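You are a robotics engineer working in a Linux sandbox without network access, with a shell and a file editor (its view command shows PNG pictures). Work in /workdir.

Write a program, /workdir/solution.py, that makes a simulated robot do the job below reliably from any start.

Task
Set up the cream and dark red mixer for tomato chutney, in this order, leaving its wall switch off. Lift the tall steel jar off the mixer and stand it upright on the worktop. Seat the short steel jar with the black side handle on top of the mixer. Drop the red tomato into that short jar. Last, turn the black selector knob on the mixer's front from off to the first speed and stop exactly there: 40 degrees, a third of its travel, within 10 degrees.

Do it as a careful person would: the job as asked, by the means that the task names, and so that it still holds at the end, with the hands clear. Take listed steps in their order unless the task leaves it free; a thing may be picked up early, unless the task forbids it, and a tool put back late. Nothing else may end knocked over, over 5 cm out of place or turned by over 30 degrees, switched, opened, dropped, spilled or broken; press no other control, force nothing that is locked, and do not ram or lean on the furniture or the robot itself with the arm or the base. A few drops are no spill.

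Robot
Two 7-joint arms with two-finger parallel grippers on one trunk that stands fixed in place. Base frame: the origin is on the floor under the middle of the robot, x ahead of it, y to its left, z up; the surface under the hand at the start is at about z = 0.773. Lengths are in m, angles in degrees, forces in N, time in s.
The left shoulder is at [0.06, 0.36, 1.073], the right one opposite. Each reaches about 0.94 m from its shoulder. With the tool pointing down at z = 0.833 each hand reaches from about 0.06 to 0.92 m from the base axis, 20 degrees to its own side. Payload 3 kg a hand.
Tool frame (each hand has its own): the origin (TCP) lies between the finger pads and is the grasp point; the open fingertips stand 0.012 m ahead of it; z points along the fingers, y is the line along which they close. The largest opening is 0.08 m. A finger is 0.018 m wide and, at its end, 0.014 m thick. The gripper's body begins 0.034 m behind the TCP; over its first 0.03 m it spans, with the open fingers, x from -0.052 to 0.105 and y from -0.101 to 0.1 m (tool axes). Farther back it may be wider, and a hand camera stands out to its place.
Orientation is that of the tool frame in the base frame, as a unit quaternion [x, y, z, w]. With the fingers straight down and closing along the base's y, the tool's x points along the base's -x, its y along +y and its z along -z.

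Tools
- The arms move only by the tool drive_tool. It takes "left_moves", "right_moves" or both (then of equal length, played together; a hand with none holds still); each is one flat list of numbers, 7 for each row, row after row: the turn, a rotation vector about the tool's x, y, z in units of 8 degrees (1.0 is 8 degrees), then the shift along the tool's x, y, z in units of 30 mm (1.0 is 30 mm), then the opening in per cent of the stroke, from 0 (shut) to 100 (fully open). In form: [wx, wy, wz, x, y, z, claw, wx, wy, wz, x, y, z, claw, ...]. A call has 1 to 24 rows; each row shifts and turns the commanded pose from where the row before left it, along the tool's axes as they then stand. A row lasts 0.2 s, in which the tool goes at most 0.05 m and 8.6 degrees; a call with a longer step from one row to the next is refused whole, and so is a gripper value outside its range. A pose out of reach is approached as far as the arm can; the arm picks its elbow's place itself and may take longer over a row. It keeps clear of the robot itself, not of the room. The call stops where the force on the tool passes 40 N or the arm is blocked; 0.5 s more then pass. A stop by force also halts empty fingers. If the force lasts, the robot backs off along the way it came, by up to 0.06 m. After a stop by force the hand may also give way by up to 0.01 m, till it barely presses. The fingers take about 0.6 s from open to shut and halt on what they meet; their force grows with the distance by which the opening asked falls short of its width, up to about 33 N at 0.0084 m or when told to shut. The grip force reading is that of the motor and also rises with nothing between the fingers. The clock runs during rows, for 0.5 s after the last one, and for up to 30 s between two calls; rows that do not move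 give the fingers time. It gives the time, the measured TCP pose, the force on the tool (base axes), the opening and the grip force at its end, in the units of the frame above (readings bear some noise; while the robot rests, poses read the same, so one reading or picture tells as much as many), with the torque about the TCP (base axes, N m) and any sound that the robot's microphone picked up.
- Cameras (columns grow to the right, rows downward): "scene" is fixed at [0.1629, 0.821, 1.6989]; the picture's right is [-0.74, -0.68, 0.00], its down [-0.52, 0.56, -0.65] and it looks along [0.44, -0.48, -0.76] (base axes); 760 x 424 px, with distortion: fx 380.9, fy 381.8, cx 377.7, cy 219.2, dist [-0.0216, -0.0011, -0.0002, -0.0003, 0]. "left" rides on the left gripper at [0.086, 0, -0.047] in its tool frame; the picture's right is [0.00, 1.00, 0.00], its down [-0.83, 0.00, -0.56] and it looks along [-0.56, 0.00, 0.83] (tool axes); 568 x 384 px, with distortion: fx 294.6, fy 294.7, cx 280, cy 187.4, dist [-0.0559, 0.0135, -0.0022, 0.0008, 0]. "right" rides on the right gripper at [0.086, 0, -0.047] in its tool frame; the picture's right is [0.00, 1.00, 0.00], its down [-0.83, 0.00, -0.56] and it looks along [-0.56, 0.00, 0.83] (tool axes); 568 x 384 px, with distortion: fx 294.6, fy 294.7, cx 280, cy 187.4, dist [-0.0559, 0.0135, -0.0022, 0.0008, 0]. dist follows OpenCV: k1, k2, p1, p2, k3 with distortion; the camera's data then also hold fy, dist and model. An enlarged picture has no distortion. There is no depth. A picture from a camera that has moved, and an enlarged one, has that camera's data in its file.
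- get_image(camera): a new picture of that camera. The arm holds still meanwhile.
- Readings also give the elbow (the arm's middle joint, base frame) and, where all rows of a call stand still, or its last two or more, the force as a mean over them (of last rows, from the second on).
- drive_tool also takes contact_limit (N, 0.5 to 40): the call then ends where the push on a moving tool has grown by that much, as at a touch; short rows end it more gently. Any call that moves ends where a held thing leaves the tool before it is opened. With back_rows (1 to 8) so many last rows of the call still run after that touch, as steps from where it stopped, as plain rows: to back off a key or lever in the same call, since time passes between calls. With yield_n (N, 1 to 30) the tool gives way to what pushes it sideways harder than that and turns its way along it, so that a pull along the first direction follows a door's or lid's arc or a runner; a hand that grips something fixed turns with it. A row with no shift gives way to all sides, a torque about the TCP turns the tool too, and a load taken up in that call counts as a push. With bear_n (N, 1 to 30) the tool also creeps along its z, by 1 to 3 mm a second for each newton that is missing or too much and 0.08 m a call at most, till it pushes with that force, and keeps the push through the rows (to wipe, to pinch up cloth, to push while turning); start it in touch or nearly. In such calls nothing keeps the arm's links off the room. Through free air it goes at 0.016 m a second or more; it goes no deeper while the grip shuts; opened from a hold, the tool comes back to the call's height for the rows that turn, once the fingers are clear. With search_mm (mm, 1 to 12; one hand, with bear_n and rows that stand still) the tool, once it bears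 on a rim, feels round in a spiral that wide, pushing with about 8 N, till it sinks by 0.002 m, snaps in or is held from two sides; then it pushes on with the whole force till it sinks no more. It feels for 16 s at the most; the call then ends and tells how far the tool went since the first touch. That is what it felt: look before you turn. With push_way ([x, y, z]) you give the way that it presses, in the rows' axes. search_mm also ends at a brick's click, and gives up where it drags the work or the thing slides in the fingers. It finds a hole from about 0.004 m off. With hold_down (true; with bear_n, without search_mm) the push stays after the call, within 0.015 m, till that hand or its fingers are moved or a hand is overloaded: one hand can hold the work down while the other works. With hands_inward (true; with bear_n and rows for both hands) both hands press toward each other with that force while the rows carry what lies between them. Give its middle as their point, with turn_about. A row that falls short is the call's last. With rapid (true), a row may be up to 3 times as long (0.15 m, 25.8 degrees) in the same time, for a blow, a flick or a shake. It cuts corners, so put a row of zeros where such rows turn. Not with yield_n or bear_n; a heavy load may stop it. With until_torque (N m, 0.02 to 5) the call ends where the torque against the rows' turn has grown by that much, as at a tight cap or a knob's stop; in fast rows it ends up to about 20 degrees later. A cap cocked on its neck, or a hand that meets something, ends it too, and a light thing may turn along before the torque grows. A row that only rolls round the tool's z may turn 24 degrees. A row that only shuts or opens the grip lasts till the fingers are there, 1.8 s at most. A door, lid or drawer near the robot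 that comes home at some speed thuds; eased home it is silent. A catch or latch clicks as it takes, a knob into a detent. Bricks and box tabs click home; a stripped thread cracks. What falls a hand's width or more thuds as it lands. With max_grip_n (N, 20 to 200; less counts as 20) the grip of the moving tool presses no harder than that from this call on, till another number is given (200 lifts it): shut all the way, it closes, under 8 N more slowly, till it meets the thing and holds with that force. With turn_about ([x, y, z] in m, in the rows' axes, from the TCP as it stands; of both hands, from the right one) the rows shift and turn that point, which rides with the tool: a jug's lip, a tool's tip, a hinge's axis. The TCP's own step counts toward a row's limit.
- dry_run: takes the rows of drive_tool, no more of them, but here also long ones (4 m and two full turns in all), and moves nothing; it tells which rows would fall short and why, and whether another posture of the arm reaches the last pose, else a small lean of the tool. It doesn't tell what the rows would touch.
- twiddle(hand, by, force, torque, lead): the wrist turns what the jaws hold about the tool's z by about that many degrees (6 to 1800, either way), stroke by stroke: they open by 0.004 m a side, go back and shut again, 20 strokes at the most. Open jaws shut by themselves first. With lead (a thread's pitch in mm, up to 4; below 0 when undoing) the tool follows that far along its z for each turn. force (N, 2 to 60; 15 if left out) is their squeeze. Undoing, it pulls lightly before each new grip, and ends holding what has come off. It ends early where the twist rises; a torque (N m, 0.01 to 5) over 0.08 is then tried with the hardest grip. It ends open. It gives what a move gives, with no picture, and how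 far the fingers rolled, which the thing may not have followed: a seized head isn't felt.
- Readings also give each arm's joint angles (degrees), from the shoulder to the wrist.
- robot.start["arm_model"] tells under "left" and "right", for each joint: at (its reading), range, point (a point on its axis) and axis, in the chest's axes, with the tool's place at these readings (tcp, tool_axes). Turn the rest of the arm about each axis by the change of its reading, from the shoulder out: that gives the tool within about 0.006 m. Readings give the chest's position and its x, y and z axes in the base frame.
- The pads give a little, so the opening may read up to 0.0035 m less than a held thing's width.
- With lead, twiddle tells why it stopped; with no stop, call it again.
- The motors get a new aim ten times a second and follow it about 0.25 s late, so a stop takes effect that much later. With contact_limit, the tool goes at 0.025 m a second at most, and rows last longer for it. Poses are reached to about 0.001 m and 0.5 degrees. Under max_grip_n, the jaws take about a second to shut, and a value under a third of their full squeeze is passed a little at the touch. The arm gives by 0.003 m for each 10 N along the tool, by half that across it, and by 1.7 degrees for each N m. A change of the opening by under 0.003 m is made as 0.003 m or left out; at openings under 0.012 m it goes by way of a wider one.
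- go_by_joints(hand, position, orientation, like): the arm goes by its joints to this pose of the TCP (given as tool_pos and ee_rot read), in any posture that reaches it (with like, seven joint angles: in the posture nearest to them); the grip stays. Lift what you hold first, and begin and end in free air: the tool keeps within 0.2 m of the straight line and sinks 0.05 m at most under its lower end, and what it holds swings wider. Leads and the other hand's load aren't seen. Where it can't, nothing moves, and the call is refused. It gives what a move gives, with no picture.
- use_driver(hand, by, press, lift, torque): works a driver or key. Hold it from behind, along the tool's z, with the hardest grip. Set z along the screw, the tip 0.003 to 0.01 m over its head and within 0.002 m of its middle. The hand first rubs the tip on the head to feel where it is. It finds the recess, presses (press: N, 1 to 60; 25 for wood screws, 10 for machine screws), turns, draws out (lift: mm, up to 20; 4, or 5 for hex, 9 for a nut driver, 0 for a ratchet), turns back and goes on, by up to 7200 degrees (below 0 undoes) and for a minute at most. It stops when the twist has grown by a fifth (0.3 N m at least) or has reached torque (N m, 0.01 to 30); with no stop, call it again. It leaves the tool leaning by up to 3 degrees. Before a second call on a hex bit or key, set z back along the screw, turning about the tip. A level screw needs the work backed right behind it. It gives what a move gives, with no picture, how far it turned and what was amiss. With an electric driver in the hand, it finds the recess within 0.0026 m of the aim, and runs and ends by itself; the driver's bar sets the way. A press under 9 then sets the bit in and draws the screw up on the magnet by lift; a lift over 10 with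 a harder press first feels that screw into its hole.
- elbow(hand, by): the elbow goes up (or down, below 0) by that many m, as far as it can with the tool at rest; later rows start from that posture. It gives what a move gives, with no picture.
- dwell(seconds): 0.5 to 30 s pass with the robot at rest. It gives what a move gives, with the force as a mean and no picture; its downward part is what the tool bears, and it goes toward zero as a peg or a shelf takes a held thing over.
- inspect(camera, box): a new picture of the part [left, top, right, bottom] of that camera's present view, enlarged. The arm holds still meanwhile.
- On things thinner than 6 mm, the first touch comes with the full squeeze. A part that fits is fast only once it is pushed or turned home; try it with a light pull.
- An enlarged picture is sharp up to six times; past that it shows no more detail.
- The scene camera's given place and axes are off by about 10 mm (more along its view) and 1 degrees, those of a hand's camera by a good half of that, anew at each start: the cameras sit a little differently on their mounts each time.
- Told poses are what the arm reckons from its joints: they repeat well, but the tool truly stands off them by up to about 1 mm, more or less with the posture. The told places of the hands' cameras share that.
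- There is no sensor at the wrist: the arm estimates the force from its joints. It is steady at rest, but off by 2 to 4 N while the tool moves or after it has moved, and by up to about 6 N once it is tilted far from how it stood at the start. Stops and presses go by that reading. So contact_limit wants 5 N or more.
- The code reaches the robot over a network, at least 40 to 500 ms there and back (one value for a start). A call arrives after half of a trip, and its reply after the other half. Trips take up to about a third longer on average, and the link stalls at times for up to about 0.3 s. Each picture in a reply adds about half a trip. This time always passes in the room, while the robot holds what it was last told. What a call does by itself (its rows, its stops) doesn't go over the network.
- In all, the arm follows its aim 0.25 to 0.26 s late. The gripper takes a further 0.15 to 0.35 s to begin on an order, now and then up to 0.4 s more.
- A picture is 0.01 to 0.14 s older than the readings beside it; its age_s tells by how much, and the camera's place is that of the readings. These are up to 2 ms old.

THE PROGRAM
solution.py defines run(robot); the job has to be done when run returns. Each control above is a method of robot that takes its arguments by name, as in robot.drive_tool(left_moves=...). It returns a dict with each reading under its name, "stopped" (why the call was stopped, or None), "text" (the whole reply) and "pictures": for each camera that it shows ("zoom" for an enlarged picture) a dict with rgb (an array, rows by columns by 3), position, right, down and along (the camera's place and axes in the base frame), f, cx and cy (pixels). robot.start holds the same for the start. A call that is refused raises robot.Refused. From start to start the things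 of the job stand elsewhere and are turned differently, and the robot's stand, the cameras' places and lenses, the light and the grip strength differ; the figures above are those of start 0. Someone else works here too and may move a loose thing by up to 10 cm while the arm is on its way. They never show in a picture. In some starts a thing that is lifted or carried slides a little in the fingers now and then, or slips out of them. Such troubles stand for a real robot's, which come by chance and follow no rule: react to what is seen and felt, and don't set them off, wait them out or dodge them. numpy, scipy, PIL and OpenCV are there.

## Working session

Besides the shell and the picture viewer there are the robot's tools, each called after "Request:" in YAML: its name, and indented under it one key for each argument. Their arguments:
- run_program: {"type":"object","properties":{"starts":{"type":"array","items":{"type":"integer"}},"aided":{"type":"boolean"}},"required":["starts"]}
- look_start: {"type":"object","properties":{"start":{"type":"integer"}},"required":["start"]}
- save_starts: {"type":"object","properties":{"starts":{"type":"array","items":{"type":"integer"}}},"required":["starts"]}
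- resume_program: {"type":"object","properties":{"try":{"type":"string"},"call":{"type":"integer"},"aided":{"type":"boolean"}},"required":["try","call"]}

Start 0 reads:
time: 0.0
left_tool_pos: [0.6367, 0.2629, 1.2284]
left_ee_rot: [0.0, 1.0, 0.0, 0.0]
left_force: [0.0, 0.0, 0.0]
left_torque: [0.0, 0.0, 0.0]
left_width: 0.08
left_grip_force: 0.0
left_joint angles: [6.0, 4.7, 3.7, 89.6, -0.3, 85.8, 9.7]
left_elbow: [0.1671, 0.343, 1.3811]
right_tool_pos: [0.588, -0.2202, 1.2698]
right_ee_rot: [0.0, 1.0, 0.0, 0.0]
right_force: [0.0, 0.0, 0.0]
right_torque: [0.0, 0.0, 0.0]
right_width: 0.08
right_grip_force: 0.1
right_joint angles: [9.3, -1.3, 5.4, 90.8, 0.1, 90.6, 14.8]
right_elbow: [0.133, -0.3401, 1.3911]
chest position: [0.0002, -0.0001, 1.0731]
chest axes: [[1.0, -0.0002, 0.0], [0.0002, 1.0, 0.0], [0.0, 0.0, 1.0]]
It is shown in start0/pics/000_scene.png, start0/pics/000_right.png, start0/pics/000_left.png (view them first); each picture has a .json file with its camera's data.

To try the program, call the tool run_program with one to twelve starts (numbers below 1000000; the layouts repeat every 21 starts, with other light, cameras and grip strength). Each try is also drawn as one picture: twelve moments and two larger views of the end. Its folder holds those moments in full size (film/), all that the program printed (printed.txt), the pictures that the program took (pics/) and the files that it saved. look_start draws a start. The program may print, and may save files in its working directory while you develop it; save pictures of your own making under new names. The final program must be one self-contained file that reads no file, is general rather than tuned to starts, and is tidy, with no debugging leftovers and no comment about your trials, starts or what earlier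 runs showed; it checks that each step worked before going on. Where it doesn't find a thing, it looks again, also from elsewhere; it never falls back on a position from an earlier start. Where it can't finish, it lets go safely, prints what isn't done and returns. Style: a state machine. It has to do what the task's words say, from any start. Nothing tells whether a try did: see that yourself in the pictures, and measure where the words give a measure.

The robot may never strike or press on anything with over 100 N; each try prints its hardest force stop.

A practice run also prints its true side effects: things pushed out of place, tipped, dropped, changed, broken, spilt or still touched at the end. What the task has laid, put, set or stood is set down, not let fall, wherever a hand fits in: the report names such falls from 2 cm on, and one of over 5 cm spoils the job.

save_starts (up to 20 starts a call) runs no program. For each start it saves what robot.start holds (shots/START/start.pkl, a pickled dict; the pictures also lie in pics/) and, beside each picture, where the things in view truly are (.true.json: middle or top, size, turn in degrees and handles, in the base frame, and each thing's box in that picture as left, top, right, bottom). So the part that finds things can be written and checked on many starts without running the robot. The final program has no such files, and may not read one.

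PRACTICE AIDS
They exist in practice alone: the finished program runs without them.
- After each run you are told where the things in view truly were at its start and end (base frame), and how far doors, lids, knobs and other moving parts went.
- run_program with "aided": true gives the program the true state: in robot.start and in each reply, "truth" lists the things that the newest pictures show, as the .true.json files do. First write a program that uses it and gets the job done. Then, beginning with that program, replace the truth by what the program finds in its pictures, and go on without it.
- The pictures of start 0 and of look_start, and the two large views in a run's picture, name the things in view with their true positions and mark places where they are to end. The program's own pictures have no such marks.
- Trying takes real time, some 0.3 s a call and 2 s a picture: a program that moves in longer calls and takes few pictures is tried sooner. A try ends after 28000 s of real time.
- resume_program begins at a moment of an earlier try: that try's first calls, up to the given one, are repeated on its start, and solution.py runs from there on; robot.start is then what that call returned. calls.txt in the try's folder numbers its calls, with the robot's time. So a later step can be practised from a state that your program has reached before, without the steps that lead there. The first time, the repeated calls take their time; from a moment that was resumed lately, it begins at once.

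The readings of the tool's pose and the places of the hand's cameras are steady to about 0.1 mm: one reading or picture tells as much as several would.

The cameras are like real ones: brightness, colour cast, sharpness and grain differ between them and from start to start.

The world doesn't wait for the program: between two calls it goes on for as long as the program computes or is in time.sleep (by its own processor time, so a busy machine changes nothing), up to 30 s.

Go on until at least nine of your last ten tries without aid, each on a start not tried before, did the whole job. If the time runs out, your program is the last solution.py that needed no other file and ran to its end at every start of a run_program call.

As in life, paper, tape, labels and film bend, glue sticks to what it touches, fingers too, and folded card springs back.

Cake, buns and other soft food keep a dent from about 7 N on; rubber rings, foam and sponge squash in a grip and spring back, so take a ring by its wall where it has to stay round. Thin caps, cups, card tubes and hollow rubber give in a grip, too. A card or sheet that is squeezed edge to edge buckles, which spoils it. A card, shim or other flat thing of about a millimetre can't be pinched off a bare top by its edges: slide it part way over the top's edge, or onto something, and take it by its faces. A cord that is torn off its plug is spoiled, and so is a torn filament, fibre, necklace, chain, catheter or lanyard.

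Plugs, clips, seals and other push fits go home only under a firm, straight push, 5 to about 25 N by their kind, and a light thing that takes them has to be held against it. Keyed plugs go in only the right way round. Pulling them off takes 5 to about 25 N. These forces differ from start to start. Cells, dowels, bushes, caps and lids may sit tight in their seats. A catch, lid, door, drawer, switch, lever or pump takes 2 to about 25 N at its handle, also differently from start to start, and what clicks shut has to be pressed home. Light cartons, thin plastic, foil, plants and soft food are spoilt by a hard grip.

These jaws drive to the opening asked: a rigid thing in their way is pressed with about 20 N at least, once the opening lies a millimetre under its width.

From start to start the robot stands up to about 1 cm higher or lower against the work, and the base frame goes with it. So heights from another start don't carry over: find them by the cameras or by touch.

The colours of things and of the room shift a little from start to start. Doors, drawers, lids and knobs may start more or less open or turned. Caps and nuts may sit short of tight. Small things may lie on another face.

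```bash
cd /workdir && ls -laR . | head -50 && cat start0/pics/*.json
```

```text
.:
total 16
drwxr-xr-x  4 agent agent 4096 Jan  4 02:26 .
drwxr-xr-x 22 root  root  4096 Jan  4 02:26 ..
drwxr-xr-x  2 agent agent 4096 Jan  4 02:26 pics
drwxr-xr-x  3 agent agent 4096 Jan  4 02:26 start0

./pics:
total 8
drwxr-xr-x 2 agent agent 4096 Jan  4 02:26 .
drwxr-xr-x 4 agent agent 4096 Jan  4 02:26 ..

./start0:
total 12
drwxr-xr-x 3 agent agent 4096 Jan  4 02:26 .
drwxr-xr-x 4 agent agent 4096 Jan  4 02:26 ..
drwxr-xr-x 2 agent agent 4096 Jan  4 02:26 pics

./start0/pics:
total 1048
drwxr-xr-x 2 agent agent   4096 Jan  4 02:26 .
drwxr-xr-x 3 agent agent   4096 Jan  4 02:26 ..
-rw-r--r-- 1 agent agent    273 Jan  1  1970 000_left.json
-rw-r--r-- 1 agent agent 270877 Jan  1  1970 000_left.png
-rw-r--r-- 1 agent agent    276 Jan  1  1970 000_right.json
-rw-r--r-- 1 agent agent 289832 Jan  1  1970 000_right.png
-rw-r--r-- 1 agent agent    277 Jan  1  1970 000_scene.json
-rw-r--r-- 1 agent agent 487116 Jan  1  1970 000_scene.png
{"position": [0.5508, 0.2625, 1.2758], "right": [0.002, 1.0, 0.0001], "down": [0.8269, -0.0017, 0.5623], "along": [0.5623, -0.001, -0.8269], "f": 294.6, "cx": 280.0, "cy": 187.4, "fy": 294.7, "dist": [-0.0559, 0.0135, -0.0022, 0.0008, 0], "model": "radial", "age_s": 0.087}{"position": [0.5014, -0.2203, 1.3171], "right": [0.0021, 1.0, 0.0001], "down": [0.8273, -0.0018, 0.5619], "along": [0.5619, -0.0011, -0.8273], "f": 294.6, "cx": 280.0, "cy": 187.4, "fy": 294.7, "dist": [-0.0559, 0.0135, -0.0022, 0.0008, 0], "model": "radial", "age_s": 0.079}{"position": [0.1629, 0.821, 1.6989], "right": [-0.7371, -0.6757, 0.0], "down": [-0.5163, 0.5632, -0.6452], "along": [0.436, -0.4756, -0.764], "f": 380.9, "cx": 377.7, "cy": 219.2, "fy": 381.8, "dist": [-0.0216, -0.0011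, -0.0002, -0.0003, 0], "model": "radial", "age_s": 0.091}
```

View /workdir/start0/pics/000_scene.png

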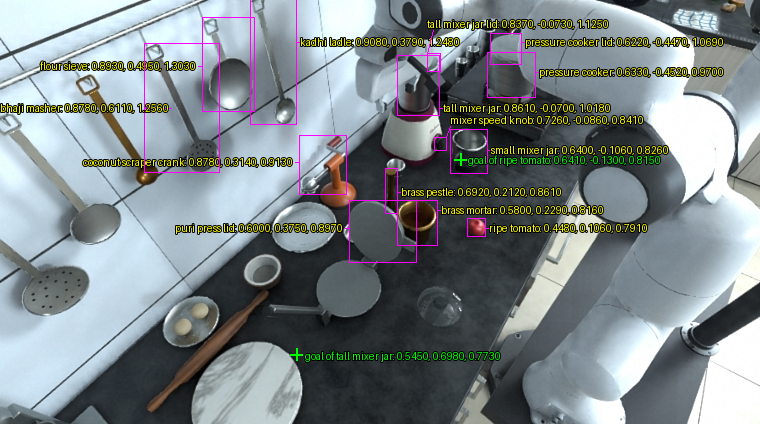

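View /workdir/start0/pics/000_right.png

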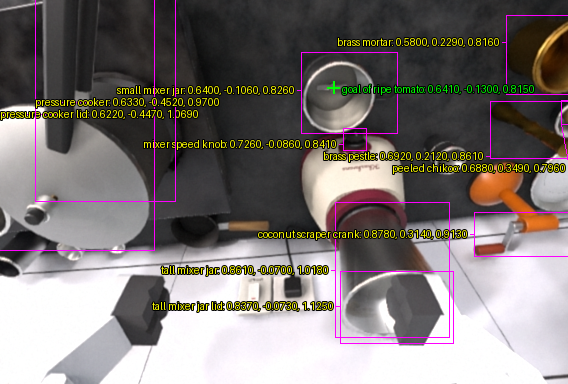

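View /workdir/start0/pics/000_left.png

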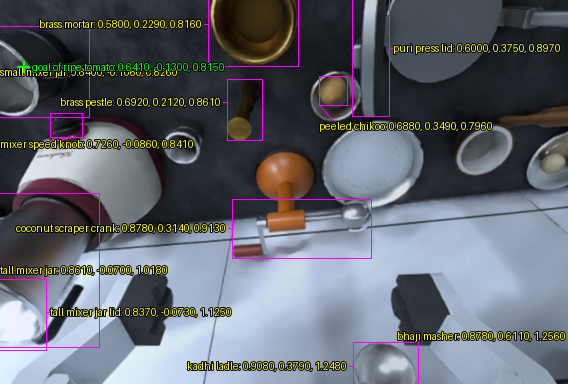

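Request:
save_starts:
  starts: [0,1,2,3,4,5,6,7,8,9,10,11,12,13,14,15,16,17,18,19]

```text
shots/0: start.pkl, pics/000_scene.true.json, pics/000_right.true.json, pics/000_left.true.json
shots/1: start.pkl, pics/000_scene.true.json, pics/000_right.true.json, pics/000_left.true.json
shots/2: start.pkl, pics/000_scene.true.json, pics/000_right.true.json, pics/000_left.true.json
shots/3: start.pkl, pics/000_scene.true.json, pics/000_right.true.json, pics/000_left.true.json
shots/4: start.pkl, pics/000_scene.true.json, pics/000_right.true.json, pics/000_left.true.json
shots/5: start.pkl, pics/000_scene.true.json, pics/000_right.true.json, pics/000_left.true.json
shots/6: start.pkl, pics/000_scene.true.json, pics/000_right.true.json, pics/000_left.true.json
shots/7: start.pkl, pics/000_scene.true.json, pics/000_right.true.json, pics/000_left.true.json
shots/8: start.pkl, pics/000_scene.true.json, pics/000_right.true.json, pics/000_left.true.json
shots/9: start.pkl, pics/000_scene.true.json, pics/000_right.true.json, pics/000_left.true.json
shots/10: start.pkl, pics/000_scene.true.json, pics/000_right.true.json, pics/000_left.true.json
shots/11: start.pkl, pics/000_scene.true.json, pics/000_right.true.json, pics/000_left.true.json
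shots/12: start.pkl, pics/000_scene.true.json, pics/000_right.true.json, pics/000_left.true.json
shots/13: start.pkl, pics/000_scene.true.json, pics/000_right.true.json, pics/000_left.true.json
shots/14: start.pkl, pics/000_scene.true.json, pics/000_right.true.json, pics/000_left.true.json
shots/15: start.pkl, pics/000_scene.true.json, pics/000_right.true.json, pics/000_left.true.json
shots/16: start.pkl, pics/000_scene.true.json, pics/000_right.true.json, pics/000_left.true.json
shots/17: start.pkl, pics/000_scene.true.json, pics/000_right.true.json, pics/000_left.true.json
shots/18: start.pkl, pics/000_scene.true.json, pics/000_right.true.json, pics/000_left.true.json
shots/19: start.pkl, pics/000_scene.true.json, pics/000_right.true.json, pics/000_left.true.json
```

```bash
cd /workdir; nproc; free -g; python3 -c "import cv2, numpy, scipy, sys; print(cv2.__version__, numpy.__version__, scipy.__version__, sys.version)"; pip list 2>/dev/null | head -50
```

```text
2
               total        used        free      shared  buff/cache   available
Mem:               3           0           3           0           0           3
Swap:              0           0           0
4.12.0 2.3.5 1.16.1 3.13.15 (main, Aug  5 2026, 12:25:43) [GCC 15.3.0]
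```

```bash
cd /workdir && ls -R shots/0; cat shots/0/pics/000_scene.true.json | python3 -m json.tool --compact; echo; cat shots/0/pics/000_right.true.json; python3 -c "
import pickle
s=pickle.load(open('shots/0/start.pkl','rb'))
for k,v in s.items():
    if k=='pictures':
        for c,p in v.items(): print(c,{a:(b if a!='rgb' else b.shape) for a,b in p.items()})
    else: print(k,repr(v))
"
```

```text
shots/0:
pics
start.pkl

shots/0/pics:
000_left.json
000_left.png
000_left.true.json
000_right.json
000_right.png
000_right.true.json
000_scene.json
000_scene.png
000_scene.true.json
{"time_s":0.0,"things":[{"name":"tall mixer jar","centre":[0.861,-0.07,1.018],"size":[0.181,0.126,0.17],"yaw":7.0,"tilt":0,"foot_top_z":[0.933,1.103],"box":[397,55,439,115]},{"name":"main worktop","top":[0.545,0.698,0.773],"size":[0.7,1.9],"yaw":7.0},{"name":"small mixer jar","centre":[0.64,-0.106,0.826],"size":[0.156,0.103,0.105],"yaw":91.0,"tilt":0,"foot_top_z":[0.773,0.878],"box":[450,129,487,173]},{"name":"ripe tomato","centre":[0.448,0.106,0.791],"size":[0.052,0.052,0.046],"yaw":-83.0,"tilt":22,"foot_top_z":[0.757,0.826],"box":[467,218,485,236]},{"name":"mixer speed knob","centre":[0.726,-0.086,0.841],"handles":[[0.716,-0.087,0.841]],"moves":"turns","axis":[0.99,0.12,0.0],"pivot":[0.737,-0.084,0.841],"now":0.0,"shut_open":[0.0,120.0],"box":[434,137,446,150]},{"name":"kadhi ladle","centre":[0.908,0.379,1.248],"size":[0.064,0.02,0.286],"yaw":-83.0,"tilt":2,"foot_top_z":[1.104,1.391],"box":[250,-3,296,124]},{"name":"tall mixer jar lid","centre":[0.837,-0.073,1.125],"size":[0.14,0.14,0.042],"yaw":7.0,"tilt":0,"foot_top_z":[1.104,1.146],"box":[427,53,440,71]},{"name":"flour sieve","centre":[0.893,0.495,1.303],"size":[0.104,0.018,0.175],"yaw":-83.0,"tilt":3,"foot_top_z":[1.215,1.391],"box":[202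,17,254,111]},{"name":"pressure cooker lid","centre":[0.622,-0.447,1.069],"size":[0.356,0.202,0.066],"yaw":157.0,"tilt":0,"foot_top_z":[1.036,1.102],"box":[490,33,521,64]},{"name":"puri press lid","centre":[0.6,0.375,0.897],"handles":[[0.501,0.357,0.912]],"moves":"turns","axis":[0.99,0.12,0.0],"pivot":[0.599,0.408,0.809],"now":110.0,"shut_open":[0.0,110.0],"box":[349,200,416,262]},{"name":"brass pestle","centre":[0.692,0.212,0.861],"size":[0.038,0.038,0.175],"yaw":7.0,"tilt":0,"foot_top_z":[0.773,0.948],"box":[385,168,397,213]},{"name":"coconut scraper crank","centre":[0.878,0.314,0.913],"handles":[[0.935,0.204,0.913]],"moves":"turns","axis":[0.12,-0.99,0.0],"pivot":[0.87,0.242,0.913],"now":-0.4,"shut_open":[0.0,360.0],"box":[299,135,346,194]},{"name":"pressure cooker","centre":[0.633,-0.452,0.97],"size":[0.38,0.19,0.13],"yaw":157.0,"tilt":0,"foot_top_z":[0.905,1.035],"box":[487,52,535,97]},{"name":"bhaji masher","centre":[0.878,0.611,1.256],"size":[0.072,0.005,0.27],"yaw":-83.0,"tilt":0,"foot_top_z":[1.121,1.391],"box":[144,43,219,172]},{"name":"brass mortar","centre":[0.58,0.229,0.816],"size":[0.108,0.103,0.086],"yaw":7.0,"tilt":0,"foot_top_z":[0.773,0.859],"box":[397,200,437,245]},{"name":"peeled chikoo","centre":[0.688,0.349,0.796],"size":[0.046,0.046,0.042],"yaw":4.0,"tilt":28,"foot_top_z":[0.763,0.83]}]}

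{"time_s": 0.0, "things": [{"name": "tall mixer jar", "centre": [0.861, -0.07, 1.018], "size": [0.181, 0.126, 0.17], "yaw": 7.0, "tilt": 0, "foot_top_z": [0.933, 1.103], "box": [335, 202, 449, 337]}, {"name": "main worktop", "top": [0.545, 0.698, 0.773], "size": [0.7, 1.9], "yaw": 7.0}, {"name": "small mixer jar", "centre": [0.64, -0.106, 0.826], "size": [0.156, 0.103, 0.105], "yaw": 91.0, "tilt": 0, "foot_top_z": [0.773, 0.878], "box": [301, 52, 397, 133]}, {"name": "ripe tomato", "centre": [0.448, 0.106, 0.791], "size": [0.052, 0.052, 0.046], "yaw": -83.0, "tilt": 22, "foot_top_z": [0.757, 0.826]}, {"name": "mixer speed knob", "centre": [0.726, -0.086, 0.841], "handles": [[0.716, -0.087, 0.841]], "moves": "turns", "axis": [0.99, 0.12, 0.0], "pivot": [0.737, -0.084, 0.841], "now": 0.0, "shut_open": [0.0, 120.0], "box": [343, 128, 366, 150]}, {"name": "kadhi ladle", "centre": [0.908, 0.379, 1.248], "size": [0.064, 0.02, 0.286], "yaw": -83.0, "tilt": 2, "foot_top_z": [1.104, 1.391]}, {"name": "tall mixer jar lid", "centre": [0.837, -0.073, 1.125], "size": [0.14, 0.14, 0.042], "yaw": 7.0, "tilt": 0, "foot_top_z": [1.104, 1.146], "box": [340, 271, 453, 343]}, {"name": "flour sieve", "centre": [0.893, 0.495, 1.303], "size": [0.104, 0.018, 0.175], "yaw": -83.0, "tilt": 3, "foot_top_z": [1.215, 1.391]}, {"name": "pressure cooker lid", "centre": [0.622, -0.447, 1.069], "size": [0.356, 0.202, 0.066], "yaw": 157.0, "tilt": 0, "foot_top_z": [1.036, 1.102], "box": [-18, -18, 154, 250]}, {"name": "puri press lid", "centre": [0.6, 0.375, 0.897], "handles": [[0.501, 0.357, 0.912]], "moves": "turns", "axis": [0.99, 0.12, 0.0], "pivot": [0.599, 0.408, 0.809], "now": 110.0, "shut_open": [0.0, 110.0]}, {"name": "brass pestle", "centre": [0.692, 0.212, 0.861], "size": [0.038, 0.038, 0.175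], "yaw": 7.0, "tilt": 0, "foot_top_z": [0.773, 0.948], "box": [490, 101, 580, 158]}, {"name": "coconut scraper crank", "centre": [0.878, 0.314, 0.913], "handles": [[0.935, 0.204, 0.913]], "moves": "turns", "axis": [0.12, -0.99, 0.0], "pivot": [0.87, 0.242, 0.913], "now": -0.4, "shut_open": [0.0, 360.0], "box": [474, 212, 580, 256]}, {"name": "pressure cooker", "centre": [0.633, -0.452, 0.97], "size": [0.38, 0.19, 0.13], "yaw": 157.0, "tilt": 0, "foot_top_z": [0.905, 1.035], "box": [35, -19, 175, 201]}, {"name": "bhaji masher", "centre": [0.878, 0.611, 1.256], "size": [0.072, 0.005, 0.27], "yaw": -83.0, "tilt": 0, "foot_top_z": [1.121, 1.391]}, {"name": "brass mortar", "centre": [0.58, 0.229, 0.816], "size": [0.108, 0.103, 0.086], "yaw": 7.0, "tilt": 0, "foot_top_z": [0.773, 0.859], "box": [506, 15, 580, 94]}, {"name": "peeled chikoo", "centre": [0.688, 0.349, 0.796], "size": [0.046, 0.046, 0.042], "yaw": 4.0, "tilt": 28, "foot_top_z": [0.763, 0.83], "box": [561, 100, 580, 124]}]}stopped None
text 'time: 0.0\nleft_tool_pos: [0.6367, 0.2629, 1.2284]\nleft_ee_rot: [0.0, 1.0, 0.0, 0.0]\nleft_force: [0.0, 0.0, 0.0]\nleft_torque: [0.0, 0.0, 0.0]\nleft_width: 0.08\nleft_grip_force: 0.0\nleft_joint angles: [6.0, 4.7, 3.7, 89.6, -0.3, 85.8, 9.7]\nleft_elbow: [0.1671, 0.343, 1.3811]\nright_tool_pos: [0.588, -0.2202, 1.2698]\nright_ee_rot: [0.0, 1.0, 0.0, 0.0]\nright_force: [0.0, 0.0, 0.0]\nright_torque: [0.0, 0.0, 0.0]\nright_width: 0.08\nright_grip_force: 0.1\nright_joint angles: [9.3, -1.3, 5.4, 90.8, 0.1, 90.6, 14.8]\nright_elbow: [0.133, -0.3401, 1.3911]\nchest position: [0.0002, -0.0001, 1.0731]\nchest axes: [[1.0, -0.0002, 0.0], [0.0002, 1.0, 0.0], [0.0, 0.0, 1.0]]'
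time 0.0
left_tool_pos [0.6367, 0.2629, 1.2284]
left_ee_rot [0.0, 1.0, 0.0, 0.0]
left_force [0.0, 0.0, 0.0]
left_torque [0.0, 0.0, 0.0]
left_width 0.08
left_grip_force 0.0
left_joint angles [6.0, 4.7, 3.7, 89.6, -0.3, 85.8, 9.7]
left_elbow [0.1671, 0.343, 1.3811]
right_tool_pos [0.588, -0.2202, 1.2698]
right_ee_rot [0.0, 1.0, 0.0, 0.0]
right_force [0.0, 0.0, 0.0]
right_torque [0.0, 0.0, 0.0]
right_width 0.08
right_grip_force 0.1
right_joint angles [9.3, -1.3, 5.4, 90.8, 0.1, 90.6, 14.8]
right_elbow [0.133, -0.3401, 1.3911]
chest position [0.0002, -0.0001, 1.0731]
chest axes [[1.0, -0.0002, 0.0], [0.0002, 1.0, 0.0], [0.0, 0.0, 1.0]]
scene {'position': array([0.1629, 0.821 , 1.6989]), 'right': array([-0.7371, -0.6757,  0.    ]), 'down': array([-0.5163,  0.5632, -0.6452]), 'along': array([ 0.436 , -0.4756, -0.764 ]), 'f': 380.9, 'cx': 377.7, 'cy': 219.2, 'fy': 381.8, 'dist': array([-0.0216, -0.0011, -0.0002, -0.0003,  0.    ]), 'model': 'radial', 'age_s': 0.091, 'rgb': (424, 760, 3)}
right {'position': array([ 0.5014, -0.2203,  1.3171]), 'right': array([2.1e-03, 1.0e+00, 1.0e-04]), 'down': array([ 0.8273, -0.0018,  0.5619]), 'along': array([ 0.5619, -0.0011, -0.8273]), 'f': 294.6, 'cx': 280.0, 'cy': 187.4, 'fy': 294.7, 'dist': array([-0.0559,  0.0135, -0.0022,  0.0008,  0.    ]), 'model': 'radial', 'age_s': 0.079, 'rgb': (384, 568, 3)}
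left {'position': array([0.5508, 0.2625, 1.2758]), 'right': array([2.e-03, 1.e+00, 1.e-04]), 'down': array([ 0.8269, -0.0017,  0.5623]), 'along': array([ 0.5623, -0.001 , -0.8269]), 'f': 294.6, 'cx': 280.0, 'cy': 187.4, 'fy': 294.7, 'dist': array([-0.0559,  0.0135, -0.0022,  0.0008,  0.    ]), 'model': 'radial', 'age_s': 0.087, 'rgb': (384, 568, 3)}
arm_model {'left': {'at': [5.99, 4.65, 3.74, 89.56, -0.29, 85.82, 9.71], 'range': [[-164.0, 164.0], [-99.0, 99.0], [-164.0, 164.0], [6.0, 174.0], [-164.0, 164.0], [-33.0, 179.0], [-209.0, 119.0]], 'point': [[0.06, 0.36, 0.0], [0.06, 0.36, 0.0], [0.0855, 0.3573, 0.315], [0.1665, 0.3434, 0.3083], [0.55, 0.278, 0.3624], [0.55, 0.278, 0.3624], [0.6367, 0.2631, 0.2554]], 'axis': [[0.0, 0.0, -1.0], [0.1044, 0.9945, 0.0], [-0.0807, 0.0085, -0.9967], [0.1688, 0.9856, -0.0053], [-0.9829, 0.1688, 0.0733], [0.1692, 0.9856, -0.0002], [0.0004, 0.0001, 1.0]], 'slides': [False, False, False, False, False, False, False], 'tcp': [0.6367, 0.2631, 0.1554], 'tool_axes': [[-1.0, 0.0006, 0.0004], [0.0006, 1.0, -0.0001], [-0.0004, -0.0001, -1.0]]}, 'right': {'at': [9.3, -1.32, 5.45, 90.77, 0.14, 90.59, 14.77], 'range': [[-164.0, 164.0], [-99.0, 99.0], [-164.0, 164.0], [6.0, 174.0], [-164.0, 164.0], [-33.0, 179.0], [-209.0, 119.0]], 'point': [[0.06, -0.36, 0.0], [0.06, -0.36, 0.0], [0.0528, -0.3612, 0.3159], [0.1326, -0.3402, 0.3178], [0.5031, -0.2425, 0.404], [0.5031, -0.2425, 0.404], [0.5881, -0.2201, 0.2969]], 'axis': [[0.0, 0.0, 1.0], [-0.1616, 0.9869, 0.0], [-0.0227, -0.0037, 0.9997], [-0.2545, 0.9671, -0.0022], [0.967, 0.2545, 0.0095], [-0.2545, 0.9671, 0.0002], [-0.0008, 0.0, -1.0]], 'slides': [False, False, False, False, False, False, False], 'tcp': [0.588, -0.2201, 0.1969], 'tool_axes': [[-1.0, 0.0005, 0.0008], [0.0005, 1.0, 0.0], [-0.0008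, 0.0, -1.0]]}}
```

Request:
save_starts:
  starts: [20]

```text
shots/20: start.pkl, pics/000_scene.true.json, pics/000_right.true.json, pics/000_left.true.json
```

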